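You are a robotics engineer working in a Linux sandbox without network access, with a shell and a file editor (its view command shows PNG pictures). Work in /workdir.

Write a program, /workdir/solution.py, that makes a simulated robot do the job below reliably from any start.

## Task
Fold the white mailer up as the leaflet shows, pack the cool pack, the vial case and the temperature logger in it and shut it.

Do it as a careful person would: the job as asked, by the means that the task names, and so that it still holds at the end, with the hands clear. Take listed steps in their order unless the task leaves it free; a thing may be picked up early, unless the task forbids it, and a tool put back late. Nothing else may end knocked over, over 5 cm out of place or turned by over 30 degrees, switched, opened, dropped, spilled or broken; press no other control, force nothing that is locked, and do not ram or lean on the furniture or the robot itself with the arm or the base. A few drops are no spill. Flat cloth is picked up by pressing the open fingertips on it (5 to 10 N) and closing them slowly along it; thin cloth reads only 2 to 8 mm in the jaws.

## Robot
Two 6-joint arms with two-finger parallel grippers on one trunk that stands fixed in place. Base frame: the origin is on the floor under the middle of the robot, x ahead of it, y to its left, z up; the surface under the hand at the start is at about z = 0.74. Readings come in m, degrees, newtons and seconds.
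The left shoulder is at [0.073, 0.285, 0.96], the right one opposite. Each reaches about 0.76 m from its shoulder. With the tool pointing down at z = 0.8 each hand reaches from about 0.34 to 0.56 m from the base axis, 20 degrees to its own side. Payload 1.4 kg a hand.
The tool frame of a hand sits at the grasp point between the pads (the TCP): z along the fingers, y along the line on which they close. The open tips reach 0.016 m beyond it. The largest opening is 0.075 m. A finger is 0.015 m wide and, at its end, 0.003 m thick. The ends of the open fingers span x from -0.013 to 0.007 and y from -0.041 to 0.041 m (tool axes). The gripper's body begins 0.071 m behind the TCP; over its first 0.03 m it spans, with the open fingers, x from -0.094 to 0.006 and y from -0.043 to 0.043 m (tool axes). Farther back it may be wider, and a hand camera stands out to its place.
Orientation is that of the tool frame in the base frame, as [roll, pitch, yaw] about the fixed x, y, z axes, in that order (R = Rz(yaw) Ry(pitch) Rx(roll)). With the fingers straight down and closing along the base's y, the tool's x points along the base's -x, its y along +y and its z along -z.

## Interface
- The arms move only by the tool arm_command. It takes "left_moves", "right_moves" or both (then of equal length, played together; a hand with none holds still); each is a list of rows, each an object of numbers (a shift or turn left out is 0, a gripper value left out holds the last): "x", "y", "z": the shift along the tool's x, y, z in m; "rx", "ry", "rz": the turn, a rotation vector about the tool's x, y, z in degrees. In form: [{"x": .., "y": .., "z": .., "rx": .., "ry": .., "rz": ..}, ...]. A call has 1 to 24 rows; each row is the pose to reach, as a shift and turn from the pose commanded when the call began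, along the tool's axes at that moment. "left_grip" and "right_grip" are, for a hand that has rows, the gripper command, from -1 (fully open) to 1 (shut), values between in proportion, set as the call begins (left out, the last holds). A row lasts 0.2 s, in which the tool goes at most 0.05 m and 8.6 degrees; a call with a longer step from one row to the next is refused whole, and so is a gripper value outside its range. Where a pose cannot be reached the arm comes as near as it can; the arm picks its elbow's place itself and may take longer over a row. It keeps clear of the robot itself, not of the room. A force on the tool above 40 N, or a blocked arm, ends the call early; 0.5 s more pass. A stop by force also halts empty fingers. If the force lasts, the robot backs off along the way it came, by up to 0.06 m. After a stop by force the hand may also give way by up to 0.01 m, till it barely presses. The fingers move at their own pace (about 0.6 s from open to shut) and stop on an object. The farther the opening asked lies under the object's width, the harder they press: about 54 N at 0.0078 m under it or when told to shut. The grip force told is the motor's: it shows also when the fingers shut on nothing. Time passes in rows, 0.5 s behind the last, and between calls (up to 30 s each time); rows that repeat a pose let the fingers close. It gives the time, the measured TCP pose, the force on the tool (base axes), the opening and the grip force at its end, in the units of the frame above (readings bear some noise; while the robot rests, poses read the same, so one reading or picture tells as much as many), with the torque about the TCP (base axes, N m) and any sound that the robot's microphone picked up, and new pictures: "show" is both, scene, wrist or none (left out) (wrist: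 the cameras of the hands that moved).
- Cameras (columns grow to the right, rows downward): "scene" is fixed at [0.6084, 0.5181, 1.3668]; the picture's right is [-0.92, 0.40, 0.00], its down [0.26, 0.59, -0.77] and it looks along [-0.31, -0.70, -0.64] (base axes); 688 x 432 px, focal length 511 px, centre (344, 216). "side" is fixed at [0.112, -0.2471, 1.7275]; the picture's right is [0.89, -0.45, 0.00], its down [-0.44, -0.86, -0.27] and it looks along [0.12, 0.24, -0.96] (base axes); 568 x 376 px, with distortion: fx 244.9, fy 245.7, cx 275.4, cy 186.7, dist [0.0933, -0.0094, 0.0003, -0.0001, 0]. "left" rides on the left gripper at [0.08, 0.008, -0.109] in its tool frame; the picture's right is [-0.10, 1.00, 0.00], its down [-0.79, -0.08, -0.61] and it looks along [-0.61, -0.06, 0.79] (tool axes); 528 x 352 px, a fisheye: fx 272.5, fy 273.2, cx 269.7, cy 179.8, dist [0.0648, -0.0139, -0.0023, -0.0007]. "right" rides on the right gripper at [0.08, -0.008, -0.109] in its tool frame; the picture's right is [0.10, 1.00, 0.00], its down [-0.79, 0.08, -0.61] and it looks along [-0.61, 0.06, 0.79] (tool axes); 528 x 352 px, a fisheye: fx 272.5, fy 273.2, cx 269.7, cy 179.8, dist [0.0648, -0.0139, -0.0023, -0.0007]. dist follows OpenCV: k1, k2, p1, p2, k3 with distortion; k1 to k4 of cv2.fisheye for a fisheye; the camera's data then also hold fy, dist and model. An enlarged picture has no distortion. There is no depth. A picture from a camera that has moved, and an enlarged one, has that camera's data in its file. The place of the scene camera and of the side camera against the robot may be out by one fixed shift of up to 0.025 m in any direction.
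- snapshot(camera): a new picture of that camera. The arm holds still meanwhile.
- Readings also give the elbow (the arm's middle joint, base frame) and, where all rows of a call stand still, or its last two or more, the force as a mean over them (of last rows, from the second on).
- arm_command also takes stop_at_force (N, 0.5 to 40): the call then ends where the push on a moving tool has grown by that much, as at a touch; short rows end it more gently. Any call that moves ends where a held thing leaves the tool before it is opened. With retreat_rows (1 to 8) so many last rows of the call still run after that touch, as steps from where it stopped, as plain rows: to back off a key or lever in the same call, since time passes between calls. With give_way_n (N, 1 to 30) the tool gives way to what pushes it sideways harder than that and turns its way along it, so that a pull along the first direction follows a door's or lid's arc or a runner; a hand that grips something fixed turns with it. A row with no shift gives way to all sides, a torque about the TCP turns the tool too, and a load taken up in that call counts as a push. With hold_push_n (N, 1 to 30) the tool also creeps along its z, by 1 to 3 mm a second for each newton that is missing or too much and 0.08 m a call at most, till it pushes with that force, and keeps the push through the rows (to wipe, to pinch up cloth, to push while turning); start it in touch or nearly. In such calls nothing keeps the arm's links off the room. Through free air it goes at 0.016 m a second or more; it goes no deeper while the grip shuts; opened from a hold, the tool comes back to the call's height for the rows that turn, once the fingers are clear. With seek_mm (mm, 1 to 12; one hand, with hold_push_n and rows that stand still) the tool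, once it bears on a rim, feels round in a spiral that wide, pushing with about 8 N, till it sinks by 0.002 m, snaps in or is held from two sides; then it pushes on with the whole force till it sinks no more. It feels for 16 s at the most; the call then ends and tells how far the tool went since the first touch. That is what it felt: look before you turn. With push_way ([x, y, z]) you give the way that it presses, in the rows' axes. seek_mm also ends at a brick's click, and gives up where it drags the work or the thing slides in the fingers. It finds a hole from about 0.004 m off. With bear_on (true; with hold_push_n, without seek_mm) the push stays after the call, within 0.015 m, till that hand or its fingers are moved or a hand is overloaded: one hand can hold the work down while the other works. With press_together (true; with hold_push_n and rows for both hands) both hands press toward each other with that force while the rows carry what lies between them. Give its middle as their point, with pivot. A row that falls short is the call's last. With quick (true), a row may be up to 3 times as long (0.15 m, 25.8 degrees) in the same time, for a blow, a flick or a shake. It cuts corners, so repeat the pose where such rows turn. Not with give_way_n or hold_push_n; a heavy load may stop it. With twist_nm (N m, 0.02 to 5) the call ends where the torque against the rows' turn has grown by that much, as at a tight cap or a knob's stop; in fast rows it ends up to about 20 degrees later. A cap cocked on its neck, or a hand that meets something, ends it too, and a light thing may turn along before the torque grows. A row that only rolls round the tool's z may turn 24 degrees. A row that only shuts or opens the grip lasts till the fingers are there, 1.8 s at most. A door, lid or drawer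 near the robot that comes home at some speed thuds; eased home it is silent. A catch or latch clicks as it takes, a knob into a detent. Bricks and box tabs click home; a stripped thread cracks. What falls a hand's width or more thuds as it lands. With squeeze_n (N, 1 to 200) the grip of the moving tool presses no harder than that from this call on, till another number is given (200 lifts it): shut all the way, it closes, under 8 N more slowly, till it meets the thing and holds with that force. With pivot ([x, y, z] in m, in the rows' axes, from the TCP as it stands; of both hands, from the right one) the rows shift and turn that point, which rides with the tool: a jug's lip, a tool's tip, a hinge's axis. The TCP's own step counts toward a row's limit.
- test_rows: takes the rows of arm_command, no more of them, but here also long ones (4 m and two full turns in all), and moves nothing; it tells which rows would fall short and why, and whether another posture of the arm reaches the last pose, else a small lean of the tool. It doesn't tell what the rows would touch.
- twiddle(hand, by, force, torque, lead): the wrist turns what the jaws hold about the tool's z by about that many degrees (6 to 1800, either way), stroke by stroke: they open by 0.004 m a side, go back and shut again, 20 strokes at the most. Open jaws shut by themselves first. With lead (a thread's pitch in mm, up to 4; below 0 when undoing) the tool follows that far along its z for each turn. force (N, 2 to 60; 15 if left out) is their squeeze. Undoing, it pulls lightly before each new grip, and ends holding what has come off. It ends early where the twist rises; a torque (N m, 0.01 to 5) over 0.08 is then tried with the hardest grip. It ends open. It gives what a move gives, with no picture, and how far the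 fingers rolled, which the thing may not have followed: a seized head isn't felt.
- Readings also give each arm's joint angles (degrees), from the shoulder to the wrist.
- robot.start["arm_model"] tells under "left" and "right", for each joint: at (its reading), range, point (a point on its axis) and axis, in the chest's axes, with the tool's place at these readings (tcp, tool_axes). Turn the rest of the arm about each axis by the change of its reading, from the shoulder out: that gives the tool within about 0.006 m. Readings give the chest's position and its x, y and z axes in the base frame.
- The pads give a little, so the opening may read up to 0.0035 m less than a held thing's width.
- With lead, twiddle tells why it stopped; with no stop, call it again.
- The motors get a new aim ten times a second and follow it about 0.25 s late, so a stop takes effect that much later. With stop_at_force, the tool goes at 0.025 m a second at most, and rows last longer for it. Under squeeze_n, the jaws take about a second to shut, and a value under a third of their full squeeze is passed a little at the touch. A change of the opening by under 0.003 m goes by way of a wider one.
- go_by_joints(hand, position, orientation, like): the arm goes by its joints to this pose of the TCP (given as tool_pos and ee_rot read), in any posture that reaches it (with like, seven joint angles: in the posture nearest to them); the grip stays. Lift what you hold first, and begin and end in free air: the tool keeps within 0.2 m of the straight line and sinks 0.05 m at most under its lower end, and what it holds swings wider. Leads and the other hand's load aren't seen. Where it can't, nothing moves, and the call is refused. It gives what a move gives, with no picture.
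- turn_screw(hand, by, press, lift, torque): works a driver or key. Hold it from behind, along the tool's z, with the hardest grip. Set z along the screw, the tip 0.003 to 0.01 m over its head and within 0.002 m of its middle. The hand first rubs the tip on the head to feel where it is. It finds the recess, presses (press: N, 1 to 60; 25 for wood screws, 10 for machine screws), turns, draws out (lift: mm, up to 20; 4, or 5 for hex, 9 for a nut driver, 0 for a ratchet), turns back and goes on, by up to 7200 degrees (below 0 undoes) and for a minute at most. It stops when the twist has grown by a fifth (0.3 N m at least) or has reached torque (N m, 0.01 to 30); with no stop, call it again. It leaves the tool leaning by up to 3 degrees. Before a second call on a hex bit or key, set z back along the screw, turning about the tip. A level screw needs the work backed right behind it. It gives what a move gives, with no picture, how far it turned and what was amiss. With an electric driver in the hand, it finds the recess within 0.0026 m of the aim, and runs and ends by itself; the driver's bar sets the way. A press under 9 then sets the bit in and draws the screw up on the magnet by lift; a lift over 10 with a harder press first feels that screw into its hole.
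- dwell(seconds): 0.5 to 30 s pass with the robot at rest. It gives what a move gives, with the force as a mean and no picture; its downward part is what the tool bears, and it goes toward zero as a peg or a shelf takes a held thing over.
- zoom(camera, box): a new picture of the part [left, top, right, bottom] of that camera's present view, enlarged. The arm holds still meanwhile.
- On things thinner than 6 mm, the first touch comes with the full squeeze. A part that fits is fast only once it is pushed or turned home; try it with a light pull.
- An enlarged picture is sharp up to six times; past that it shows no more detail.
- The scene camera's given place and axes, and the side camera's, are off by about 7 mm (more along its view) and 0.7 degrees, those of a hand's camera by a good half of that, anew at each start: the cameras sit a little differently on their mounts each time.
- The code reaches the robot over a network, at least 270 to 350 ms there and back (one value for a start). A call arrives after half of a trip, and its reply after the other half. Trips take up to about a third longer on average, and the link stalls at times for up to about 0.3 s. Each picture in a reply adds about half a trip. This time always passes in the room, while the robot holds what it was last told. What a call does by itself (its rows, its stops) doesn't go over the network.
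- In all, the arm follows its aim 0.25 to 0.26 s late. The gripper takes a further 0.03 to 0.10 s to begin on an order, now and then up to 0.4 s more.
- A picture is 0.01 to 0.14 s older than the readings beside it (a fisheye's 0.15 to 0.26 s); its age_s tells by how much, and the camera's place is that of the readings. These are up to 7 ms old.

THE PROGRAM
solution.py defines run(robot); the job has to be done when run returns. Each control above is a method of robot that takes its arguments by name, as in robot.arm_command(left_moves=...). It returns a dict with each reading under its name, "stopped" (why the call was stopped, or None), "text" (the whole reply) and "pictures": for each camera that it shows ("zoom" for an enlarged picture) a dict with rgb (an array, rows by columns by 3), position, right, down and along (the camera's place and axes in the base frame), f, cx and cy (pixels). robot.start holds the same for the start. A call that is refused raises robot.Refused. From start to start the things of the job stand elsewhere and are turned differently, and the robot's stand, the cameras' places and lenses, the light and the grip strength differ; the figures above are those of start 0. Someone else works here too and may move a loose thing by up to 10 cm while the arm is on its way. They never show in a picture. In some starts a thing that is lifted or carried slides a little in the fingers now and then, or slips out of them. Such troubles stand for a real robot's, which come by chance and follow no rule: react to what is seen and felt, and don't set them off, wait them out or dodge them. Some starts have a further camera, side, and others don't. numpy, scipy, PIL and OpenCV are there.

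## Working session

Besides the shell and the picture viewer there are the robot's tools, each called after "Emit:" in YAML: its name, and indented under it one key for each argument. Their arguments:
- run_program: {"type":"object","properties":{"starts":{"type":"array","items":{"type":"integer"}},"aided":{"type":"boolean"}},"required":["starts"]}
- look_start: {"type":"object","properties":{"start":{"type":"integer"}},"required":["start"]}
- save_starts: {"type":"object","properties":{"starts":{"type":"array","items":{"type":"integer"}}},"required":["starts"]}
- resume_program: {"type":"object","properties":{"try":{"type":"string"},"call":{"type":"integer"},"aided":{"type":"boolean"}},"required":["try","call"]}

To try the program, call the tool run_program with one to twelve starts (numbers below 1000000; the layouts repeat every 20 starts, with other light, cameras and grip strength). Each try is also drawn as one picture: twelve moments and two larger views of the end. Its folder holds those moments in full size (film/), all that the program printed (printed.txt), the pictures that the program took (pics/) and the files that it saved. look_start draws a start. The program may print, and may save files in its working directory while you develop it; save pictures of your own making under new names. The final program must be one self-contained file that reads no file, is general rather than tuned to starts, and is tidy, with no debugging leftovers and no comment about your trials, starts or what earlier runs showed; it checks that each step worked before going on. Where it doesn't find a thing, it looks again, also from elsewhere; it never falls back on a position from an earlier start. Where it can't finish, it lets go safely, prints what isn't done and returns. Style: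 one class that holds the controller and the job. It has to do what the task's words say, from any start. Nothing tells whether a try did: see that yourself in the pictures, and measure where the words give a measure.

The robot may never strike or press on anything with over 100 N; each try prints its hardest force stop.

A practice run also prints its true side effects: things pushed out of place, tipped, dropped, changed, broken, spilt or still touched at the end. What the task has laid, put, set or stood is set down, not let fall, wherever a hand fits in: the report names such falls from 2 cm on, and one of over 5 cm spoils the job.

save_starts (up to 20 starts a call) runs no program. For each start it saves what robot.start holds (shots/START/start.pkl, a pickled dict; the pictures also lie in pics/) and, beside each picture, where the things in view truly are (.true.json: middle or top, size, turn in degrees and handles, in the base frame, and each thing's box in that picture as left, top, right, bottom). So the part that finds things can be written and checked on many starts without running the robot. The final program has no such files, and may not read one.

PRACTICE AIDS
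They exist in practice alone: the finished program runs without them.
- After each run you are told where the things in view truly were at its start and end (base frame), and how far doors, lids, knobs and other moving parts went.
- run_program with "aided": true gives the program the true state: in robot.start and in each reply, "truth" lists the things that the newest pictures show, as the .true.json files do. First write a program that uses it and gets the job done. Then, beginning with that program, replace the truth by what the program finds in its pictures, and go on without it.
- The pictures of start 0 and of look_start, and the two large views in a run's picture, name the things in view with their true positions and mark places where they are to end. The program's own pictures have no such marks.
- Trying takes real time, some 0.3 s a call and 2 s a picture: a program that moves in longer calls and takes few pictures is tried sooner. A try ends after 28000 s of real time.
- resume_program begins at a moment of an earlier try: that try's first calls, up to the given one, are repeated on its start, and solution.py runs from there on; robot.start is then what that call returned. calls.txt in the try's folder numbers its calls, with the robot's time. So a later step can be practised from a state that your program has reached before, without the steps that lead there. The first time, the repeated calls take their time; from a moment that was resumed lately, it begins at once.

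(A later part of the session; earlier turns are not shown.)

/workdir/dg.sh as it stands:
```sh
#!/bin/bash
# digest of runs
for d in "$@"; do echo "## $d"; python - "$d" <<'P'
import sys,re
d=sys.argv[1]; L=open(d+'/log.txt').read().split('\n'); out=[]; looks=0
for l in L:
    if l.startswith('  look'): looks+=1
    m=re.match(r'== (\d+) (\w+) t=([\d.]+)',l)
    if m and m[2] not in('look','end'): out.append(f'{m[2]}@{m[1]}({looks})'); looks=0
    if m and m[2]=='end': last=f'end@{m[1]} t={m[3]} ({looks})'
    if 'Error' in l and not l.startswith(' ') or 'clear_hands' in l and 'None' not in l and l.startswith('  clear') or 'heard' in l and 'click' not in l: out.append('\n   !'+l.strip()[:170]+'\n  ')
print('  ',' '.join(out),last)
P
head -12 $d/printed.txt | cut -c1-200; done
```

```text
truly, at the end (base frame, m): white mailer middle [0.4, -0.045, 0.741], turned -90.0 degrees; cool pack middle [0.398, 0.0, 0.751], turned 87.0 degrees; white mailer inside top [0.404, -0.045, 0.743], turned -90.0 degrees; vial case middle [0.401, -0.05, 0.752], turned 90.0 degrees; temperature logger middle [0.399, -0.095, 0.751], turned 91.0 degrees; white mailer left wall top middle [0.4, 0.045, 0.801], turned to 82.6 degrees (shut 90.0, open 0.0); white mailer right wall top middle [0.401, -0.135, 0.801], turned to 83.7 degrees (shut 90.0, open 0.0); white mailer left front ear middle [0.37, 0.045, 0.77], turned to 89.5 degrees (shut 90.0, open 0.0); white mailer right lid wing middle [0.402, -0.126, 0.777], turned to 92.3 degrees (shut 90.0, open 0.0); white mailer left lid wing middle [0.401, 0.038, 0.777], turned to 89.0 degrees (shut 90.0, open 0.0); white mailer right outer wall middle [0.401, -0.138, 0.771], turned to 89.6 degrees (shut 90.0, open 0.0); white mailer right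 inner wall middle [0.401, -0.131, 0.773], turned to 95.6 degrees (shut 90.0, open 0.0); white mailer left outer wall middle [0.4, 0.049, 0.771], turned to 89.6 degrees (shut 90.0, open 0.0); white mailer left inner wall middle [0.4, 0.042, 0.773], turned to 96.6 degrees (shut 90.0, open 0.0); white mailer left back ear middle [0.428, 0.046, 0.769], turned to 89.5 degrees (shut 90.0, open 0.0); white mailer right back ear middle [0.43, -0.135, 0.769], turned to 89.5 degrees (shut 90.0, open 0.0)
truly, parts that move: white mailer left front ear turns from 90 (shut) to 0 (open) degrees: -0 at the start, -76.3 to 167.4 on the way, 89.5 at the end; white mailer left outer wall turns from 90 (shut) to 0 (open) degrees: -0 at the start, -0.2 to 90.5 on the way, 89.6 at the end; white mailer left wall top turns from 90 (shut) to 0 (open) degrees: -0 at the start, -0 to 98.2 on the way, 82.6 at the end; white mailer left inner wall turns from 90 (shut) to 0 (open) degrees: -0 at the start, -0 to 111.3 on the way, 96.6 at the end; white mailer front wall turns from 90 (shut) to 0 (open) degrees: 0 at the start, 0 to 160.7 on the way, 89.1 at the end; white mailer left back ear turns from 90 (shut) to 0 (open) degrees: 0 at the start, -71.6 to 166.2 on the way, 89.5 at the end; white mailer back wall turns from 90 (shut) to 0 (open) degrees: -0 at the start, -0.1 to 161 on the way, 91.3 at the end; white mailer right inner wall turns from 90 (shut) to 0 (open) degrees: -0 at the start, -0.2 to 109.3 on the way, 95.6 at the end
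Trying again for a lifted lid: stopped in row 5 (right hand): the force on the tool passed its limit at 40 N (the readings are from after the stop); the commanded pose is now the measured one
Trying again for a lifted lid: stopped in row 4 (right hand): the force on the tool passed its limit at 40 N (the readings are from after the stop); the commanded pose is now the measured one
Trying again for a lifted lid: stopped in row 6 (right hand): the force on the tool passed its limit at 40 N (the readings are from after the stop); the commanded pose is now the measured one

start 8: the program ran to its end; ended at 1517 s after 618 calls; force stops 0; side effects: none; picture: runs/061_start8/film.png
truly, at the start (base frame, m): white mailer middle [0.47, -0.135, 0.741], turned -84.0 degrees; cool pack middle [0.577, 0.156, 0.748], turned -59.0 degrees; white mailer inside top [0.474, -0.135, 0.743], turned -84.0 degrees; vial case middle [0.673, -0.313, 0.749], turned 69.0 degrees; temperature logger middle [0.668, -0.401, 0.748], turned -25.0 degrees; white mailer right front ear middle [0.403, -0.256, 0.741], turned to -0.0 degrees (shut 90.0, open 0.0); white mailer right wall top middle [0.487, -0.29, 0.741], turned to -0.0 degrees (shut 90.0, open 0.0); white mailer right outer wall middle [0.484, -0.257, 0.741], turned to -0.0 degrees (shut 90.0, open 0.0); white mailer left front ear middle [0.379, -0.032, 0.741], turned to -0.0 degrees (shut 90.0, open 0.0); white mailer right inner wall middle [0.491, -0.322, 0.741], turned to -0.0 degrees (shut 90.0, open 0.0); white mailer front wall middle [0.39, -0.144, 0.741], turned to 0.0 degrees (shut 90.0, open 0.0); white mailer left inner wall middle [0.449, 0.051, 0.741], turned to -0.0 degrees (shut 90.0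, open 0.0); white mailer left wall top middle [0.453, 0.02, 0.741], turned to -0.0 degrees (shut 90.0, open 0.0); white mailer left outer wall middle [0.457, -0.013, 0.741], turned to -0.0 degrees (shut 90.0, open 0.0); white mailer right back ear middle [0.562, -0.238, 0.741], turned to 0.0 degrees (shut 90.0, open 0.0); white mailer back wall middle [0.551, -0.126, 0.741], turned to -0.0 degrees (shut 90.0, open 0.0)
truly, at the end (base frame, m): white mailer middle [0.41, -0.042, 0.741], turned -87.0 degrees; cool pack middle [0.408, 0.004, 0.751], turned -92.0 degrees; white mailer inside top [0.414, -0.042, 0.743], turned -87.0 degrees; vial case middle [0.412, -0.047, 0.752], turned 92.0 degrees; temperature logger middle [0.411, -0.092, 0.751], turned -87.0 degrees; white mailer left wall top middle [0.405, 0.048, 0.801], turned to 76.8 degrees (shut 90.0, open 0.0); white mailer right wall top middle [0.415, -0.132, 0.801], turned to 80.4 degrees (shut 90.0, open 0.0); white mailer right front ear middle [0.384, -0.134, 0.771], turned to 89.4 degrees (shut 90.0, open 0.0); white mailer left front ear middle [0.374, 0.046, 0.771], turned to 89.4 degrees (shut 90.0, open 0.0); white mailer left lid wing middle [0.406, 0.04, 0.777], turned to 89.0 degrees (shut 90.0, open 0.0); white mailer right lid wing middle [0.415, -0.123, 0.777], turned to 92.3 degrees (shut 90.0, open 0.0); white mailer left inner wall middle [0.405, 0.044, 0.773], turned to 102.3 degrees (shut 90.0, open 0.0); white mailer left outer wall middle [0.405, 0.051, 0.771], turned to 89.7 degrees (shut 90.0, open 0.0); white mailer right inner wall middle [0.415, -0.128, 0.773], turned to 98.8 degrees (shut 90.0, open 0.0); white mailer right outer wall middle [0.415, -0.136, 0.771], turned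 to 89.6 degrees (shut 90.0, open 0.0); white mailer left back ear middle [0.433, 0.049, 0.769], turned to 89.5 degrees (shut 90.0, open 0.0)
truly, parts that move: white mailer right front ear turns from 90 (shut) to 0 (open) degrees: -0 at the start, -61.1 to 165.9 on the way, 89.4 at the end; white mailer right wall top turns from 90 (shut) to 0 (open) degrees: -0 at the start, -0 to 92.7 on the way, 80.4 at the end; white mailer right outer wall turns from 90 (shut) to 0 (open) degrees: -0 at the start, -0.9 to 90.5 on the way, 89.6 at the end; white mailer left front ear turns from 90 (shut) to 0 (open) degrees: -0 at the start, -61.1 to 164.6 on the way, 89.4 at the end; white mailer right inner wall turns from 90 (shut) to 0 (open) degrees: -0 at the start, -0 to 110.9 on the way, 98.8 at the end; white mailer front wall turns from 90 (shut) to 0 (open) degrees: 0 at the start, 0 to 156.8 on the way, 86 at the end; white mailer left inner wall turns from 90 (shut) to 0 (open) degrees: -0 at the start, -0 to 112.6 on the way, 102.3 at the end; white mailer left wall top turns from 90 (shut) to 0 (open) degrees: -0 at the start, -0 to 90.5 on the way, 76.8 at the end
Trying again for a packed vial case: the vial case can't be gripped
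Trying again for a packed vial case: the vial case can't be gripped

start 10: the program ran to its end; ended at 1118 s after 481 calls; force stops 0; side effects: none; picture: runs/061_start10/film.png
truly, at the start (base frame, m): white mailer middle [0.374, -0.055, 0.741], turned -82.0 degrees; cool pack middle [0.53, 0.356, 0.748], turned 88.0 degrees; white mailer inside top [0.378, -0.055, 0.743], turned -82.0 degrees; vial case middle [0.598, -0.363, 0.749], turned 16.0 degrees; temperature logger middle [0.552, -0.227, 0.748], turned -59.0 degrees; white mailer left wall top middle [0.352, 0.099, 0.741], turned to -0.0 degrees (shut 90.0, open 0.0); white mailer left inner wall middle [0.347, 0.131, 0.741], turned to -0.0 degrees (shut 90.0, open 0.0); white mailer left outer wall middle [0.357, 0.067, 0.741], turned to -0.0 degrees (shut 90.0, open 0.0); white mailer left front ear middle [0.279, 0.045, 0.741], turned to -0.0 degrees (shut 90.0, open 0.0); white mailer left back ear middle [0.437, 0.068, 0.741], turned to 0.0 degrees (shut 90.0, open 0.0); white mailer front wall middle [0.294, -0.067, 0.741], turned to 0.0 degrees (shut 90.0, open 0.0); white mailer back wall middle [0.455, -0.044, 0.741], turned to -0.0 degrees (shut 90.0, open 0.0); white mailer left lid wing middle [0.518, 0.07, 0.741], turned to 0.0 degrees (shut 90.0, open 0.0); white mailer lid middle [0.533, -0.032, 0.741], turned to -0.0 degrees (shut 90.0, open 0.0); white mailer right front ear middle [0.312, -0.178, 0.741], turned to -0.0 degrees (shut 90.0, open 0.0); white mailer right outer wall middle [0.392, -0.177, 0.741], turned to -0.0 degrees (shut 90.0, open 0.0)
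truly, at the end (base frame, m): white mailer middle [0.4, -0.006, 0.741], turned -91.0 degrees; cool pack middle [0.397, 0.041, 0.751], turned 89.0 degrees; white mailer inside top [0.404, -0.006, 0.743], turned -91.0 degrees; vial case middle [0.402, -0.012, 0.752], turned 89.0 degrees; temperature logger middle [0.396, -0.058, 0.751], turned -90.0 degrees; white mailer right wall top middle [0.399, -0.096, 0.801], turned to 79.5 degrees (shut 90.0, open 0.0); white mailer left wall top middle [0.402, 0.085, 0.801], turned to 85.3 degrees (shut 90.0, open 0.0); white mailer left front ear middle [0.372, 0.085, 0.77], turned to 89.4 degrees (shut 90.0, open 0.0); white mailer right front ear middle [0.37, -0.095, 0.77], turned to 89.4 degrees (shut 90.0, open 0.0); white mailer left lid wing middle [0.403, 0.077, 0.777], turned to 89.1 degrees (shut 90.0, open 0.0); white mailer right lid wing middle [0.4, -0.083, 0.777], turned to 101.6 degrees (shut 90.0, open 0.0); white mailer left outer wall middle [0.402, 0.088, 0.771], turned to 89.5 degrees (shut 90.0, open 0.0); white mailer right inner wall middle [0.399, -0.092, 0.773], turned to 99.7 degrees (shut 90.0, open 0.0); white mailer left inner wall middle [0.402, 0.081, 0.772], turned to 93.9 degrees (shut 90.0, open 0.0); white mailer right outer wall middle [0.399, -0.099, 0.771], turned to 89.6 degrees (shut 90.0, open 0.0); white mailer left back ear middle [0.43, 0.084, 0.769], turned to 89.5 degrees (shut 90.0, open 0.0)
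truly, parts that move: white mailer left wall top turns from 90 (shut) to 0 (open) degrees: -0 at the start, -0 to 96.5 on the way, 85.3 at the end; white mailer left inner wall turns from 90 (shut) to 0 (open) degrees: -0 at the start, -0 to 110.1 on the way, 93.9 at the end; white mailer left outer wall turns from 90 (shut) to 0 (open) degrees: -0 at the start, -0.2 to 90.5 on the way, 89.5 at the end; white mailer left front ear turns from 90 (shut) to 0 (open) degrees: -0 at the start, -77 to 165.4 on the way, 89.4 at the end; white mailer left back ear turns from 90 (shut) to 0 (open) degrees: 0 at the start, -69.7 to 169.4 on the way, 89.5 at the end; white mailer front wall turns from 90 (shut) to 0 (open) degrees: 0 at the start, 0 to 160.9 on the way, 89.1 at the end; white mailer back wall turns from 90 (shut) to 0 (open) degrees: -0 at the start, -0.1 to 160.4 on the way, 91.3 at the end; white mailer left lid wing turns from 90 (shut) to 0 (open) degrees: 0 at the start, 0 to 172 on the way, 89.1 at the end

start 11: the program ran to its end; ended at 1162 s after 494 calls; force stops 0; side effects: none; picture: runs/061_start11/film.png
truly, at the start (base frame, m): white mailer middle [0.38, -0.052, 0.741], turned -65.0 degrees; cool pack middle [0.352, 0.28, 0.748], turned 64.0 degrees; white mailer inside top [0.383, -0.05, 0.743], turned -65.0 degrees; vial case middle [0.624, -0.385, 0.749], turned -49.0 degrees; temperature logger middle [0.301, -0.242, 0.748], turned -100.0 degrees; white mailer left front ear middle [0.26, 0.016, 0.741], turned to -0.0 degrees (shut 90.0, open 0.0); white mailer left wall top middle [0.313, 0.089, 0.741], turned to -0.0 degrees (shut 90.0, open 0.0); white mailer left outer wall middle [0.327, 0.059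, 0.741], turned to -0.0 degrees (shut 90.0, open 0.0); white mailer right front ear middle [0.355, -0.187, 0.741], turned to -0.0 degrees (shut 90.0, open 0.0); white mailer left inner wall middle [0.3, 0.118, 0.741], turned to -0.0 degrees (shut 90.0, open 0.0); white mailer right outer wall middle [0.432, -0.163, 0.741], turned to -0.0 degrees (shut 90.0, open 0.0); white mailer right wall top middle [0.446, -0.193, 0.741], turned to -0.0 degrees (shut 90.0, open 0.0); white mailer left back ear middle [0.404, 0.084, 0.741], turned to 0.0 degrees (shut 90.0, open 0.0); white mailer right inner wall middle [0.459, -0.222, 0.741], turned to -0.0 degrees (shut 90.0, open 0.0); white mailer front wall middle [0.306, -0.086, 0.741], turned to 0.0 degrees (shut 90.0, open 0.0); white mailer back wall middle [0.453, -0.018, 0.741], turned to -0.0 degrees (shut 90.0, open 0.0)
truly, at the end (base frame, m): white mailer middle [0.413, -0.045, 0.741], turned -90.0 degrees; cool pack middle [0.41, -0.002, 0.751], turned 89.0 degrees; white mailer inside top [0.417, -0.045, 0.743], turned -90.0 degrees; vial case middle [0.412, -0.052, 0.752], turned -90.0 degrees; temperature logger middle [0.408, -0.097, 0.751], turned -90.0 degrees; white mailer left wall top middle [0.413, 0.045, 0.8], turned to 94.9 degrees (shut 90.0, open 0.0); white mailer right wall top middle [0.412, -0.135, 0.801], turned to 80.8 degrees (shut 90.0, open 0.0); white mailer left front ear middle [0.382, 0.045, 0.771], turned to 89.4 degrees (shut 90.0, open 0.0); white mailer right front ear middle [0.381, -0.135, 0.771], turned to 89.4 degrees (shut 90.0, open 0.0); white mailer left lid wing middle [0.414, 0.038, 0.777], turned to 88.8 degrees (shut 90.0, open 0.0); white mailer right lid wing middle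 [0.413, -0.125, 0.777], turned to 95.4 degrees (shut 90.0, open 0.0); white mailer left outer wall middle [0.413, 0.049, 0.771], turned to 89.6 degrees (shut 90.0, open 0.0); white mailer left inner wall middle [0.413, 0.042, 0.771], turned to 84.6 degrees (shut 90.0, open 0.0); white mailer right inner wall middle [0.412, -0.131, 0.773], turned to 98.5 degrees (shut 90.0, open 0.0); white mailer right outer wall middle [0.412, -0.138, 0.771], turned to 89.6 degrees (shut 90.0, open 0.0); white mailer lid middle [0.413, -0.045, 0.798], turned to 91.3 degrees (shut 90.0, open 0.0)
truly, parts that move: white mailer left front ear turns from 90 (shut) to 0 (open) degrees: -0 at the start, -65.9 to 164.6 on the way, 89.4 at the end; white mailer left wall top turns from 90 (shut) to 0 (open) degrees: -0 at the start, -0.2 to 95.5 on the way, 94.9 at the end; white mailer left outer wall turns from 90 (shut) to 0 (open) degrees: -0 at the start, -0.1 to 90.5 on the way, 89.6 at the end; white mailer right front ear turns from 90 (shut) to 0 (open) degrees: -0 at the start, -65.9 to 165.8 on the way, 89.4 at the end; white mailer left inner wall turns from 90 (shut) to 0 (open) degrees: -0 at the start, -0 to 109.9 on the way, 84.6 at the end; white mailer right outer wall turns from 90 (shut) to 0 (open) degrees: -0 at the start, -0.8 to 90.5 on the way, 89.6 at the end; white mailer right wall top turns from 90 (shut) to 0 (open) degrees: -0 at the start, -0 to 96.6 on the way, 80.8 at the end; white mailer left back ear turns from 90 (shut) to 0 (open) degrees: 0 at the start, -69.2 to 168.8 on the way, 89.5 at the end

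start 12: the program ran to its end; ended at 1071 s after 455 calls; force stops 0; side effects: none; picture: runs/061_start12/film.png
truly, at the start (base frame, m): white mailer middle [0.38, -0.086, 0.741], turned -80.0 degrees; cool pack middle [0.42, 0.279, 0.748], turned 13.0 degrees; white mailer inside top [0.384, -0.085, 0.743], turned -80.0 degrees; vial case middle [0.581, -0.432, 0.749], turned 129.0 degrees; temperature logger middle [0.368, -0.372, 0.748], turned -21.0 degrees; yellow plug middle [0.312, 0.44, 0.747], turned -90.0 degrees; red plug middle [0.39, 0.44, 0.747], turned -90.0 degrees; white plug middle [0.351, 0.49, 0.747], turned -90.0 degrees; white mailer right front ear middle [0.321, -0.211, 0.741], turned to -0.0 degrees (shut 90.0, open 0.0); white mailer right wall top middle [0.407, -0.239, 0.741], turned to -0.0 degrees (shut 90.0, open 0.0); white mailer right outer wall middle [0.401, -0.207, 0.741], turned to -0.0 degrees (shut 90.0, open 0.0); white mailer right inner wall middle [0.413, -0.271, 0.741], turned to -0.0 degrees (shut 90.0, open 0.0); green plug middle [0.429, 0.49, 0.747], turned -90.0 degrees; blue plug middle [0.468, 0.44, 0.747], turned -90.0 degrees; white mailer front wall middle [0.3, -0.1, 0.741], turned to 0.0 degrees (shut 90.0, open 0.0); white mailer right back ear middle [0.478, -0.183, 0.741], turned to 0.0 degrees (shut 90.0, open 0.0)
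truly, at the end (base frame, m): white mailer middle [0.406, -0.055, 0.741], turned -91.0 degrees; cool pack middle [0.403, -0.007, 0.751], turned -93.0 degrees; white mailer inside top [0.41, -0.055, 0.743], turned -91.0 degrees; vial case middle [0.404, -0.057, 0.752], turned 88.0 degrees; temperature logger middle [0.404, -0.104, 0.751], turned -91.0 degrees; white mailer right wall top middle [0.404, -0.145, 0.801], turned to 86.0 degrees (shut 90.0, open 0.0); white mailer left wall top middle [0.408, 0.035, 0.8], turned to 93.3 degrees (shut 90.0, open 0.0); white mailer right front ear middle [0.375, -0.144, 0.77], turned to 89.4 degrees (shut 90.0, open 0.0); white mailer left front ear middle [0.378, 0.036, 0.77], turned to 89.4 degrees (shut 90.0, open 0.0); white mailer right lid wing middle [0.405, -0.136, 0.777], turned to 93.2 degrees (shut 90.0, open 0.0); white mailer right outer wall middle [0.404, -0.148, 0.771], turned to 89.5 degrees (shut 90.0, open 0.0); white mailer right inner wall middle [0.404, -0.141, 0.772], turned to 93.3 degrees (shut 90.0, open 0.0); white mailer left lid wing middle [0.409, 0.028, 0.777], turned to 89.1 degrees (shut 90.0, open 0.0); white mailer left outer wall middle [0.408, 0.039, 0.771], turned to 89.5 degrees (shut 90.0, open 0.0); white mailer left inner wall middle [0.408, 0.032, 0.771], turned to 86.0 degrees (shut 90.0, open 0.0); white mailer right back ear middle [0.432, -0.145, 0.769], turned to 89.5 degrees (shut 90.0, open 0.0)
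truly, parts that move: white mailer right front ear turns from 90 (shut) to 0 (open) degrees: -0 at the start, -75.9 to 167.8 on the way, 89.4 at the end; white mailer right wall top turns from 90 (shut) to 0 (open) degrees: -0 at the start, -0 to 98.5 on the way, 86 at the end; white mailer right outer wall turns from 90 (shut) to 0 (open) degrees: -0 at the start, -0.7 to 90.5 on the way, 89.5 at the end; white mailer right inner wall turns from 90 (shut) to 0 (open) degrees: -0 at the start, -0 to 108.6 on the way, 93.3 at the end; white mailer front wall turns from 90 (shut) to 0 (open) degrees: 0 at the start, 0 to 160.6 on the way, 89.1 at the end; white mailer right back ear turns from 90 (shut) to 0 (open) degrees: 0 at the start, -58.4 to 157.1 on the way, 89.5 at the end; white mailer left inner wall turns from 90 (shut) to 0 (open) degrees: -0 at the start, -0 to 110.7 on the way, 86 at the end; white mailer left wall top turns from 90 (shut) to 0 (open) degrees: -0 at the start, -0 to 98 on the way, 93.3 at the end

start 13: the program ran to its end; ended at 1226 s after 519 calls; force stops 1, the hardest at 40 N; side effects: none; picture: runs/061_start13/film.png
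truly, at the start (base frame, m): white mailer middle [0.328, 0.032, 0.741], turned -80.0 degrees; cool pack middle [0.462, 0.309, 0.748], turned -161.0 degrees; white mailer inside top [0.332, 0.033, 0.743], turned -80.0 degrees; vial case middle [0.34, -0.275, 0.749], turned -103.0 degrees; temperature logger middle [0.513, -0.237, 0.748], turned 60.0 degrees; white mailer left outer wall middle [0.307, 0.154, 0.741], turned to -0.0 degrees (shut 90.0, open 0.0); white mailer left wall top middle [0.302, 0.186, 0.741], turned to -0.0 degrees (shut 90.0, open 0.0); white mailer left back ear middle [0.387, 0.157, 0.741], turned to 0.0 degrees (shut 90.0, open 0.0); white mailer left front ear middle [0.231, 0.13, 0.741], turned to -0.0 degrees (shut 90.0, open 0.0); white mailer left inner wall middle [0.296, 0.217, 0.741], turned to -0.0 degrees (shut 90.0, open 0.0); white mailer back wall middle [0.408, 0.046, 0.741], turned to -0.0 degrees (shut 90.0, open 0.0); white mailer front wall middle [0.249, 0.019, 0.741], turned to 0.0 degrees (shut 90.0, open 0.0); white mailer left lid wing middle [0.469, 0.162, 0.741], turned to 0.0 degrees (shut 90.0, open 0.0); white mailer lid middle [0.486, 0.06, 0.741], turned to -0.0 degrees (shut 90.0, open 0.0); white mailer right outer wall middle [0.349, -0.089, 0.741], turned to -0.0 degrees (shut 90.0, open 0.0); white mailer right back ear middle [0.426, -0.065, 0.741], turned to 0.0 degrees (shut 90.0, open 0.0)
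truly, at the end (base frame, m): white mailer middle [0.422, 0.0, 0.741], turned -87.0 degrees; cool pack middle [0.417, 0.046, 0.751], turned 92.0 degrees; white mailer inside top [0.426, 0.0, 0.743], turned -87.0 degrees; white mailer left wall top middle [0.417, 0.09, 0.801], turned to 85.3 degrees (shut 90.0, open 0.0); white mailer right wall top middle [0.427, -0.09, 0.801], turned to 81.4 degrees (shut 90.0, open 0.0); white mailer right front ear middle [0.397, -0.092, 0.77], turned to 89.4 degrees (shut 90.0, open 0.0); white mailer left front ear middle [0.388, 0.088, 0.77], turned to 89.4 degrees (shut 90.0, open 0.0); white mailer left lid wing middle [0.419, 0.082, 0.777], turned to 89.0 degrees (shut 90.0, open 0.0); white mailer right lid wing middle [0.427, -0.081, 0.777], turned to 93.2 degrees (shut 90.0, open 0.0); white mailer left outer wall middle [0.417, 0.093, 0.771], turned to 89.5 degrees (shut 90.0, open 0.0); white mailer left inner wall middle [0.418, 0.086, 0.772], turned to 94.0 degrees (shut 90.0, open 0.0); white mailer right inner wall middle [0.427, -0.086, 0.773], turned to 97.8 degrees (shut 90.0, open 0.0); white mailer right outer wall middle [0.427, -0.093, 0.771], turned to 89.6 degrees (shut 90.0, open 0.0); white mailer left back ear middle [0.446, 0.091, 0.769], turned to 89.5 degrees (shut 90.0, open 0.0); white mailer right back ear middle [0.455, -0.089, 0.769], turned to 89.5 degrees (shut 90.0, open 0.0); white mailer lid middle [0.422, 0.0, 0.798], turned to 91.3 degrees (shut 90.0, open 0.0)
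truly, parts that move: white mailer left outer wall turns from 90 (shut) to 0 (open) degrees: -0 at the start, -0.1 to 90.5 on the way, 89.5 at the end; white mailer left wall top turns from 90 (shut) to 0 (open) degrees: -0 at the start, -0.5 to 93.7 on the way, 85.3 at the end; white mailer left back ear turns from 90 (shut) to 0 (open) degrees: 0 at the start, -54.4 to 171.9 on the way, 89.5 at the end; white mailer left front ear turns from 90 (shut) to 0 (open) degrees: -0 at the start, -76.5 to 165.7 on the way, 89.4 at the end; white mailer left inner wall turns from 90 (shut) to 0 (open) degrees: -0 at the start, -0 to 110.6 on the way, 94 at the end; white mailer back wall turns from 90 (shut) to 0 (open) degrees: -0 at the start, -0.1 to 156.1 on the way, 91.3 at the end; white mailer front wall turns from 90 (shut) to 0 (open) degrees: 0 at the start, 0 to 160.7 on the way, 89.1 at the end; white mailer left lid wing turns from 90 (shut) to 0 (open) degrees: 0 at the start, 0 to 172 on the way, 89 at the end
Trying again for a lifted lid: stopped in row 4 (right hand): the force on the tool passed its limit at 40 N (the readings are from after the stop); the commanded pose is now the measured one

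start 14: the program ran to its end; ended at 194 s after 57 calls; force stops 0; side effects: none; picture: runs/061_start14/film.png
truly, at the start (base frame, m): white mailer middle [0.247, -0.056, 0.741], turned -89.0 degrees; cool pack middle [0.204, 0.368, 0.748], turned 169.0 degrees; white mailer inside top [0.251, -0.056, 0.743], turned -89.0 degrees; vial case middle [0.354, -0.277, 0.749], turned 117.0 degrees; temperature logger middle [0.349, -0.394, 0.748], turned 57.0 degrees; white mailer right back ear middle [0.328, -0.167, 0.741], turned to 0.0 degrees (shut 90.0, open 0.0); white mailer right inner wall middle [0.25, -0.244, 0.741], turned to -0.0 degrees (shut 90.0, open 0.0); white mailer right wall top middle [0.25, -0.212, 0.741], turned to -0.0 degrees (shut 90.0, open 0.0); white mailer right outer wall middle [0.249, -0.179, 0.741], turned to -0.0 degrees (shut 90.0, open 0.0); white mailer right lid wing middle [0.409, -0.156, 0.741], turned to 0.0 degrees (shut 90.0, open 0.0); white mailer left outer wall middle [0.244, 0.067, 0.741], turned to -0.0 degrees (shut 90.0, open 0.0); white mailer left back ear middle [0.324, 0.058, 0.741], turned to 0.0 degrees (shut 90.0, open 0.0); white mailer left wall top middle [0.243, 0.1, 0.741], turned to -0.0 degrees (shut 90.0, open 0.0); white mailer back wall middle [0.328, -0.054, 0.741], turned to -0.0 degrees (shut 90.0, open 0.0); white mailer left inner wall middle [0.243, 0.132, 0.741], turned to -0.0 degrees (shut 90.0, open 0.0); white mailer left front ear middle [0.165, 0.055, 0.741], turned to -0.0 degrees (shut 90.0, open 0.0)
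truly, at the end (base frame, m): white mailer middle [0.259, -0.007, 0.742], turned -87.0 degrees; cool pack middle [0.204, 0.368, 0.748], turned 169.0 degrees; white mailer inside top [0.263, -0.007, 0.743], turned -87.0 degrees; vial case middle [0.456, -0.403, 0.749], turned 74.0 degrees; temperature logger middle [0.349, -0.394, 0.748], turned 57.0 degrees; white mailer left outer wall middle [0.253, 0.116, 0.742], turned to 0.0 degrees (shut 90.0, open 0.0); white mailer right outer wall middle [0.265, -0.13, 0.742], turned to 0.0 degrees (shut 90.0, open 0.0); white mailer left wall top middle [0.251, 0.149, 0.742], turned to 0.0 degrees (shut 90.0, open 0.0); white mailer right wall top middle [0.267, -0.163, 0.742], turned to 0.0 degrees (shut 90.0, open 0.0); white mailer left inner wall middle [0.249, 0.181, 0.742], turned to 0.0 degrees (shut 90.0, open 0.0); white mailer right inner wall middle [0.269, -0.195, 0.742], turned to 0.0 degrees (shut 90.0, open 0.0); white mailer right front ear middle [0.185, -0.123, 0.742], turned to 0.0 degrees (shut 90.0, open 0.0); white mailer left back ear middle [0.333, 0.109, 0.742], turned to 0.1 degrees (shut 90.0, open 0.0); white mailer left front ear middle [0.174, 0.101, 0.742], turned to 0.0 degrees (shut 90.0, open 0.0); white mailer right back ear middle [0.344, -0.115, 0.742], turned to 0.1 degrees (shut 90.0, open 0.0); white mailer front wall middle [0.178, -0.011, 0.742], turned to 0.1 degrees (shut 90.0, open 0.0)
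truly, parts that move: white mailer right back ear turns from 90 (shut) to 0 (open) degrees: 0 at the start, 0 to 0.1 on the way, 0.1 at the end; white mailer right inner wall turns from 90 (shut) to 0 (open) degrees: -0 at the start, -0 to -0 on the way, 0 at the end; white mailer right wall top turns from 90 (shut) to 0 (open) degrees: -0 at the start, -0 to -0 on the way, 0 at the end; white mailer right outer wall turns from 90 (shut) to 0 (open) degrees: -0 at the start, -0 to -0 on the way, 0 at the end; white mailer right lid wing turns from 90 (shut) to 0 (open) degrees: 0 at the start, 0 to 0 on the way, 0 at the end; white mailer left outer wall turns from 90 (shut) to 0 (open) degrees: -0 at the start, -0 to -0 on the way, 0 at the end; white mailer left back ear turns from 90 (shut) to 0 (open) degrees: 0 at the start, 0 to 0.1 on the way, 0.1 at the end; white mailer left wall top turns from 90 (shut) to 0 (open) degrees: -0 at the start, -0 to -0 on the way, 0 at the end
Trying again for a lifted lid: the left hand fell short of its pose
Trying again for a lifted lid: the left hand fell short of its pose
Trying again for a lifted lid: the left hand fell short of its pose
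Trying again for a lifted lid: the left hand fell short of its pose
Trying again for a lifted lid: the left hand fell short of its pose
Trying again for a lifted lid: the left hand fell short of its pose
Trying again for a lifted lid: the left hand fell short of its pose
Trying again for a lifted lid: the left hand fell short of its pose

start 16: the program ran to its end; ended at 728 s after 271 calls; force stops 0; side effects: none; picture: runs/061_start16/film.png
truly, at the start (base frame, m): white mailer middle [0.269, 0.066, 0.741], turned -87.0 degrees; cool pack middle [0.326, 0.403, 0.748], turned 85.0 degrees; white mailer inside top [0.273, 0.066, 0.743], turned -87.0 degrees; vial case middle [0.41, -0.199, 0.749], turned -79.0 degrees; temperature logger middle [0.279, -0.329, 0.748], turned 82.0 degrees; white mailer left back ear middle [0.343, 0.181, 0.741], turned to 0.0 degrees (shut 90.0, open 0.0); white mailer left lid wing middle [0.424, 0.176, 0.741], turned to 0.0 degrees (shut 90.0, open 0.0); white mailer right inner wall middle [0.277, -0.122, 0.741], turned to -0.0 degrees (shut 90.0, open 0.0); white mailer left outer wall middle [0.263, 0.188, 0.741], turned to -0.0 degrees (shut 90.0, open 0.0); white mailer back wall middle [0.35, 0.069, 0.741], turned to -0.0 degrees (shut 90.0, open 0.0); white mailer right wall top middle [0.275, -0.09, 0.741], turned to -0.0 degrees (shut 90.0, open 0.0); white mailer left wall top middle [0.262, 0.221, 0.741], turned to -0.0 degrees (shut 90.0, open 0.0); white mailer right back ear middle [0.353, -0.043, 0.741], turned to 0.0 degrees (shut 90.0, open 0.0); white mailer lid middle [0.429, 0.073, 0.741], turned to -0.0 degrees (shut 90.0, open 0.0); white mailer right outer wall middle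 [0.274, -0.057, 0.741], turned to -0.0 degrees (shut 90.0, open 0.0); white mailer left inner wall middle [0.26, 0.253, 0.741], turned to -0.0 degrees (shut 90.0, open 0.0)
truly, at the end (base frame, m): white mailer middle [0.269, 0.163, 0.741], turned -132.0 degrees; cool pack middle [0.326, 0.403, 0.748], turned 85.0 degrees; white mailer inside top [0.272, 0.161, 0.743], turned -132.0 degrees; vial case middle [0.442, -0.415, 0.749], turned -107.0 degrees; temperature logger middle [0.279, -0.329, 0.748], turned 82.0 degrees; white mailer tuck flap middle [0.34, 0.099, 0.921], turned to -0.1 degrees (shut 90.0, open 0.0); white mailer left lid wing middle [0.394, 0.189, 0.848], turned to -0.1 degrees (shut 90.0, open 0.0); white mailer lid middle [0.325, 0.113, 0.848], turned to -4.6 degrees (shut 90.0, open 0.0); white mailer left inner wall middle [0.338, 0.24, 0.805], turned to 66.1 degrees (shut 90.0, open 0.0); white mailer left back ear middle [0.355, 0.208, 0.773], turned to 87.5 degrees (shut 90.0, open 0.0); white mailer back wall middle [0.311, 0.125, 0.771], turned to 79.2 degrees (shut 90.0, open 0.0); white mailer right lid wing middle [0.253, 0.038, 0.849], turned to 8.9 degrees (shut 90.0, open 0.0); white mailer left wall top middle [0.356, 0.26, 0.791], turned to 40.6 degrees (shut 90.0, open 0.0); white mailer left outer wall middle [0.344, 0.246, 0.765], turned to 50.9 degrees (shut 90.0, open 0.0); white mailer left front ear middle [0.309, 0.25, 0.769], turned to 86.6 degrees (shut 90.0, open 0.0); white mailer front wall middle [0.231, 0.198, 0.771], turned to 90.5 degrees (shut 90.0, open 0.0)
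truly, parts that move: white mailer left back ear turns from 90 (shut) to 0 (open) degrees: 0 at the start, -72.5 to 172 on the way, 87.5 at the end; white mailer left lid wing turns from 90 (shut) to 0 (open) degrees: 0 at the start, -0.1 to 0.1 on the way, -0.1 at the end; white mailer right inner wall turns from 90 (shut) to 0 (open) degrees: -0 at the start, -0 to 41.7 on the way, 15.9 at the end; white mailer left outer wall turns from 90 (shut) to 0 (open) degrees: -0 at the start, -0.1 to 90.5 on the way, 50.9 at the end; white mailer back wall turns from 90 (shut) to 0 (open) degrees: -0 at the start, -0.1 to 161.2 on the way, 79.2 at the end; white mailer right wall top turns from 90 (shut) to 0 (open) degrees: -0 at the start, -0.5 to 2.8 on the way, -0.1 at the end; white mailer left wall top turns from 90 (shut) to 0 (open) degrees: -0 at the start, -0 to 72.4 on the way, 40.6 at the end; white mailer right back ear turns from 90 (shut) to 0 (open) degrees: 0 at the start, -72.5 to 157.9 on the way, 88.6 at the end

start 17: the program ran to its end; ended at 1200 s after 505 calls; force stops 0; side effects: none; picture: runs/061_start17/film.png
truly, at the start (base frame, m): white mailer middle [0.369, -0.084, 0.741], turned -104.0 degrees; cool pack middle [0.503, 0.185, 0.748], turned -131.0 degrees; white mailer inside top [0.373, -0.085, 0.743], turned -104.0 degrees; vial case middle [0.524, -0.326, 0.749], turned 161.0 degrees; temperature logger middle [0.396, -0.427, 0.748], turned 151.0 degrees; white mailer left front ear middle [0.32, 0.044, 0.741], turned to -0.0 degrees (shut 90.0, open 0.0); white mailer front wall middle [0.291, -0.064, 0.741], turned to 0.0 degrees (shut 90.0, open 0.0); white mailer left outer wall middle [0.4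, 0.035, 0.741], turned to -0.0 degrees (shut 90.0, open 0.0); white mailer left wall top middle [0.408, 0.067, 0.741], turned to -0.0 degrees (shut 90.0, open 0.0); white mailer left inner wall middle [0.416, 0.098, 0.741], turned to -0.0 degrees (shut 90.0, open 0.0); white mailer right inner wall middle [0.323, -0.266, 0.741], turned to -0.0 degrees (shut 90.0, open 0.0); white mailer right wall top middle [0.331, -0.235, 0.741], turned to -0.0 degrees (shut 90.0, open 0.0); white mailer right outer wall middle [0.339, -0.203, 0.741], turned to -0.0 degrees (shut 90.0, open 0.0); white mailer right back ear middle [0.419, -0.213, 0.741], turned to 0.0 degrees (shut 90.0, open 0.0); white mailer left back ear middle [0.475, 0.005, 0.741], turned to 0.0 degrees (shut 90.0, open 0.0); white mailer right front ear middle [0.264, -0.173, 0.741], turned to -0.0 degrees (shut 90.0, open 0.0)
truly, at the end (base frame, m): white mailer middle [0.422, -0.045, 0.741], turned -89.0 degrees; cool pack middle [0.419, 0.001, 0.751], turned -93.0 degrees; white mailer inside top [0.426, -0.045, 0.743], turned -89.0 degrees; vial case middle [0.422, -0.051, 0.752], turned 90.0 degrees; temperature logger middle [0.416, -0.097, 0.751], turned 91.0 degrees; white mailer right wall top middle [0.423, -0.135, 0.801], turned to 80.7 degrees (shut 90.0, open 0.0); white mailer left wall top middle [0.421, 0.045, 0.8], turned to 94.7 degrees (shut 90.0, open 0.0); white mailer left front ear middle [0.392, 0.045, 0.77], turned to 89.4 degrees (shut 90.0, open 0.0); white mailer left lid wing middle [0.422, 0.037, 0.777], turned to 89.0 degrees (shut 90.0, open 0.0); white mailer right lid wing middle [0.424, -0.127, 0.777], turned to 89.0 degrees (shut 90.0, open 0.0); white mailer left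 outer wall middle [0.421, 0.048, 0.771], turned to 89.6 degrees (shut 90.0, open 0.0); white mailer right inner wall middle [0.423, -0.131, 0.773], turned to 98.5 degrees (shut 90.0, open 0.0); white mailer right outer wall middle [0.423, -0.139, 0.771], turned to 89.6 degrees (shut 90.0, open 0.0); white mailer left inner wall middle [0.421, 0.041, 0.771], turned to 84.5 degrees (shut 90.0, open 0.0); white mailer left back ear middle [0.449, 0.045, 0.769], turned to 89.5 degrees (shut 90.0, open 0.0); white mailer lid middle [0.422, -0.045, 0.798], turned to 91.3 degrees (shut 90.0, open 0.0)
truly, parts that move: white mailer left front ear turns from 90 (shut) to 0 (open) degrees: -0 at the start, -73.8 to 164.3 on the way, 89.4 at the end; white mailer front wall turns from 90 (shut) to 0 (open) degrees: 0 at the start, 0 to 159.9 on the way, 89.1 at the end; white mailer left outer wall turns from 90 (shut) to 0 (open) degrees: -0 at the start, -0.2 to 90.5 on the way, 89.6 at the end; white mailer left wall top turns from 90 (shut) to 0 (open) degrees: -0 at the start, -0 to 95.6 on the way, 94.7 at the end; white mailer left inner wall turns from 90 (shut) to 0 (open) degrees: -0 at the start, -0 to 110.3 on the way, 84.5 at the end; white mailer right inner wall turns from 90 (shut) to 0 (open) degrees: -0 at the start, -0 to 109.9 on the way, 98.5 at the end; white mailer right wall top turns from 90 (shut) to 0 (open) degrees: -0 at the start, -0.4 to 96.6 on the way, 80.7 at the end; white mailer right outer wall turns from 90 (shut) to 0 (open) degrees: -0 at the start, -0.8 to 90.5 on the way, 89.6 at the end

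start 18: the program ran to its end; ended at 1138 s after 472 calls; force stops 0; side effects: none; picture: runs/061_start18/film.png
truly, at the start (base frame, m): white mailer middle [0.432, -0.085, 0.741], turned -67.0 degrees; cool pack middle [0.625, 0.25, 0.748], turned -14.0 degrees; white mailer inside top [0.436, -0.083, 0.743], turned -67.0 degrees; vial case middle [0.618, -0.338, 0.749], turned -64.0 degrees; temperature logger middle [0.452, -0.386, 0.748], turned 26.0 degrees; white mailer left front ear middle [0.315, -0.013, 0.741], turned to -0.0 degrees (shut 90.0, open 0.0); white mailer left inner wall middle [0.358, 0.088, 0.741], turned to -0.0 degrees (shut 90.0, open 0.0); white mailer left wall top middle [0.37, 0.058, 0.741], turned to -0.0 degrees (shut 90.0, open 0.0); white mailer right front ear middle [0.404, -0.22, 0.741], turned to -0.0 degrees (shut 90.0, open 0.0); white mailer left outer wall middle [0.383, 0.028, 0.741], turned to -0.0 degrees (shut 90.0, open 0.0); white mailer front wall middle [0.358, -0.117, 0.741], turned to 0.0 degrees (shut 90.0, open 0.0); white mailer right outer wall middle [0.481, -0.198, 0.741], turned to -0.0 degrees (shut 90.0, open 0.0); white mailer left back ear middle [0.461, 0.05, 0.741], turned to 0.0 degrees (shut 90.0, open 0.0); white mailer right wall top middle [0.494, -0.228, 0.741], turned to -0.0 degrees (shut 90.0, open 0.0); white mailer right inner wall middle [0.507, -0.257, 0.741], turned to -0.0 degrees (shut 90.0, open 0.0); white mailer back wall middle [0.507, -0.053, 0.741], turned to -0.0 degrees (shut 90.0, open 0.0)
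truly, at the end (base frame, m): white mailer middle [0.432, -0.046, 0.741], turned -88.0 degrees; cool pack middle [0.425, -0.001, 0.751], turned -89.0 degrees; white mailer inside top [0.436, -0.046, 0.743], turned -88.0 degrees; vial case middle [0.435, -0.051, 0.752], turned -87.0 degrees; temperature logger middle [0.427, -0.106, 0.751], turned -88.0 degrees; white mailer right wall top middle [0.436, -0.136, 0.801], turned to 81.1 degrees (shut 90.0, open 0.0); white mailer left wall top middle [0.428, 0.044, 0.801], turned to 82.0 degrees (shut 90.0, open 0.0); white mailer right front ear middle [0.405, -0.137, 0.771], turned to 89.4 degrees (shut 90.0, open 0.0); white mailer left front ear middle [0.397, 0.043, 0.771], turned to 89.4 degrees (shut 90.0, open 0.0); white mailer right lid wing middle [0.436, -0.128, 0.777], turned to 89.0 degrees (shut 90.0, open 0.0); white mailer left lid wing middle [0.429, 0.036, 0.777], turned to 89.0 degrees (shut 90.0, open 0.0); white mailer right inner wall middle [0.435, -0.132, 0.773], turned to 98.1 degrees (shut 90.0, open 0.0); white mailer right outer wall middle [0.436, -0.139, 0.771], turned to 89.6 degrees (shut 90.0, open 0.0); white mailer left outer wall middle [0.428, 0.047, 0.771], turned to 89.6 degrees (shut 90.0, open 0.0); white mailer left inner wall middle [0.428, 0.04, 0.773], turned to 97.2 degrees (shut 90.0, open 0.0); white mailer left back ear middle [0.456, 0.045, 0.769], turned to 89.5 degrees (shut 90.0, open 0.0)
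truly, parts that move: white mailer left front ear turns from 90 (shut) to 0 (open) degrees: -0 at the start, -66.9 to 166.1 on the way, 89.4 at the end; white mailer left inner wall turns from 90 (shut) to 0 (open) degrees: -0 at the start, -0.3 to 110.2 on the way, 97.2 at the end; white mailer left wall top turns from 90 (shut) to 0 (open) degrees: -0 at the start, -0.4 to 96 on the way, 82 at the end; white mailer right front ear turns from 90 (shut) to 0 (open) degrees: -0 at the start, -66.9 to 167 on the way, 89.4 at the end; white mailer left outer wall turns from 90 (shut) to 0 (open) degrees: -0 at the start, -0.2 to 90.4 on the way, 89.6 at the end; white mailer front wall turns from 90 (shut) to 0 (open) degrees: 0 at the start, 0 to 158 on the way, 86.4 at the end; white mailer right outer wall turns from 90 (shut) to 0 (open) degrees: -0 at the start, -0.8 to 90.5 on the way, 89.6 at the end; white mailer left back ear turns from 90 (shut) to 0 (open) degrees: 0 at the start, -63.5 to 166.6 on the way, 89.5 at the end
Trying again for a packed cool pack: stopped in row 9 (left hand): the held thing left the tool; the commanded pose is now the measured one
Trying again for a packed temperature logger: stopped in row 3 (right hand): the held thing left the tool; the commanded pose is now the measured one
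```

```bash
cd /workdir; ./dg.sh runs/061_start* | cut -c1-330
```

```text
## runs/061_start10
   prepare@43(2) lift_lid@71(2) pry_walls@111(4) raise_walls@163(2) turn_ears@245(2) lock_sides@319(2) pack_all@390(5) turn_flaps@453(3) shut@481(1) end@481 t=1117.2 (0)
## runs/061_start11
   prepare@67(4) lift_lid@96(2) pry_walls@137(4) raise_walls@188(2) turn_ears@266(2) lock_sides@340(2) pack_all@408(5) turn_flaps@461(3) shut@494(2) end@494 t=1162.0 (0)
## runs/061_start12
   prepare@43(2) lift_lid@72(2) pry_walls@114(4) raise_walls@165(2) turn_ears@247(2) lock_sides@323(2) pack_all@375(4) turn_flaps@427(3) shut@455(1) end@455 t=1071.0 (0)
## runs/061_start13
   prepare@76(3) 
   !clear_hands stopped in row 4 (right hand): the force on the tool passed its limit at 40 N (the readings are from after the stop); the commanded pose is now the measured o
   lift_lid@135(4) pry_walls@176(4) raise_walls@226(2) turn_ears@307(2) lock_sides@388(3) pack_all@438(4) turn_flaps@491(3) shut@519(1) end@519 t=1225.3 (0)
Trying again for a lifted lid: stopped in row 4 (right hand): the force on the tool passed its limit at 40 N (the readings are from after the stop); the commanded pose is now the measured one
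## runs/061_start14
   prepare@31(2) 
   !clear_hands the left hand fell short of its pose
   
   !clear_hands the left hand fell short of its pose
   
   !clear_hands the left hand fell short of its pose
   
   !clear_hands the left hand fell short of its pose
   
   !clear_hands the left hand fell short of its pose
   
   !clear_hands the left hand fell short of its pose
   
   !clear_hands the left hand fell short of its pose
   
   !clear_hands the left hand fell short of its pose
   
   !RuntimeError: gave up on a lifted lid
   end@57 t=194.1 (8)
Trying again for a lifted lid: the left hand fell short of its pose
Trying again for a lifted lid: the left hand fell short of its pose
Trying again for a lifted lid: the left hand fell short of its pose
Trying again for a lifted lid: the left hand fell short of its pose
Trying again for a lifted lid: the left hand fell short of its pose
Trying again for a lifted lid: the left hand fell short of its pose
Trying again for a lifted lid: the left hand fell short of its pose
Trying again for a lifted lid: the left hand fell short of its pose
## runs/061_start16
   prepare@31(2) lift_lid@59(2) pry_walls@101(4) raise_walls@152(2) turn_ears@234(2) 
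   !RuntimeError: the mailer's shape can't be made out
   end@271 t=727.0 (3)
## runs/061_start17
   prepare@70(3) lift_lid@98(2) pry_walls@139(4) raise_walls@189(2) turn_ears@273(3) lock_sides@347(2) pack_all@425(5) turn_flaps@477(3) shut@505(1) end@505 t=1199.1 (0)
## runs/061_start18
   prepare@37(3) lift_lid@65(2) pry_walls@107(4) raise_walls@164(3) turn_ears@241(2) lock_sides@314(3) 
   !clear_hands stopped in row 9 (left hand): the held thing left the tool; the commanded pose is now the measured one
   
   !clear_hands stopped in row 3 (right hand): the held thing left the tool; the commanded pose is now the measured one
   pack_all@393(6) turn_flaps@445(3) shut@472(1) end@472 t=1137.3 (0)
Trying again for a packed cool pack: stopped in row 9 (left hand): the held thing left the tool; the commanded pose is now the measured one
Trying again for a packed temperature logger: stopped in row 3 (right hand): the held thing left the tool; the commanded pose is now the measured one
## runs/061_start5
   prepare@52(2) lift_lid@80(2) 
   !clear_hands stopped in row 6 (left hand): the force on the tool passed its limit at 40 N (the readings are from after the stop); the commanded pose is now the measured on
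   pry_walls@124(4) raise_walls@174(2) turn_ears@255(2) lock_sides@329(2) 
   !clear_hands stopped in row 2 (right hand): the held thing left the tool; the commanded pose is now the measured one
   pack_all@388(4) turn_flaps@458(6) shut@486(2) end@486 t=1218.1 (0)
Trying again for a lifted left side: stopped in row 6 (left hand): the force on the tool passed its limit at 40 N (the readings are from after the stop); the commanded pose is now the measured one
Trying again for a packed temperature logger: stopped in row 2 (right hand): the held thing left the tool; the commanded pose is now the measured one
## runs/061_start6
   prepare@111(3) lift_lid@139(2) pry_walls@180(4) raise_walls@236(3) turn_ears@317(2) lock_sides@390(2) pack_all@446(3) turn_flaps@499(3) shut@533(2) end@533 t=1245.8 (0)
## runs/061_start7
   prepare@76(3) 
   !clear_hands stopped in row 5 (right hand): the force on the tool passed its limit at 40 N (the readings are from after the stop); the commanded pose is now the measured o
   
   !clear_hands stopped in row 4 (right hand): the force on the tool passed its limit at 40 N (the readings are from after the stop); the commanded pose is now the measured o
   
   !clear_hands stopped in row 6 (right hand): the force on the tool passed its limit at 40 N (the readings are from after the stop); the commanded pose is now the measured o
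   lift_lid@202(10) pry_walls@242(4) raise_walls@299(3) turn_ears@382(2) lock_sides@457(2) pack_all@502(3) turn_flaps@569(4) shut@603(2) end@603 t=1416.7 (0)
Trying again for a lifted lid: stopped in row 5 (right hand): the force on the tool passed its limit at 40 N (the readings are from after the stop); the commanded pose is now the measured one
Trying again for a lifted lid: stopped in row 4 (right hand): the force on the tool passed its limit at 40 N (the readings are from after the stop); the commanded pose is now the measured one
Trying again for a lifted lid: stopped in row 6 (right hand): the force on the tool passed its limit at 40 N (the readings are from after the stop); the commanded pose is now the measured one
## runs/061_start8
   prepare@31(2) lift_lid@58(2) pry_walls@106(5) raise_walls@162(3) turn_ears@242(2) lock_sides@322(3) 
   !clear_hands the vial case can't be gripped
   
   !clear_hands the vial case can't be gripped
   pack_all@528(11) turn_flaps@591(3) shut@618(1) end@618 t=1516.1 (0)
Trying again for a packed vial case: the vial case can't be gripped
Trying again for a packed vial case: the vial case can't be gripped
```

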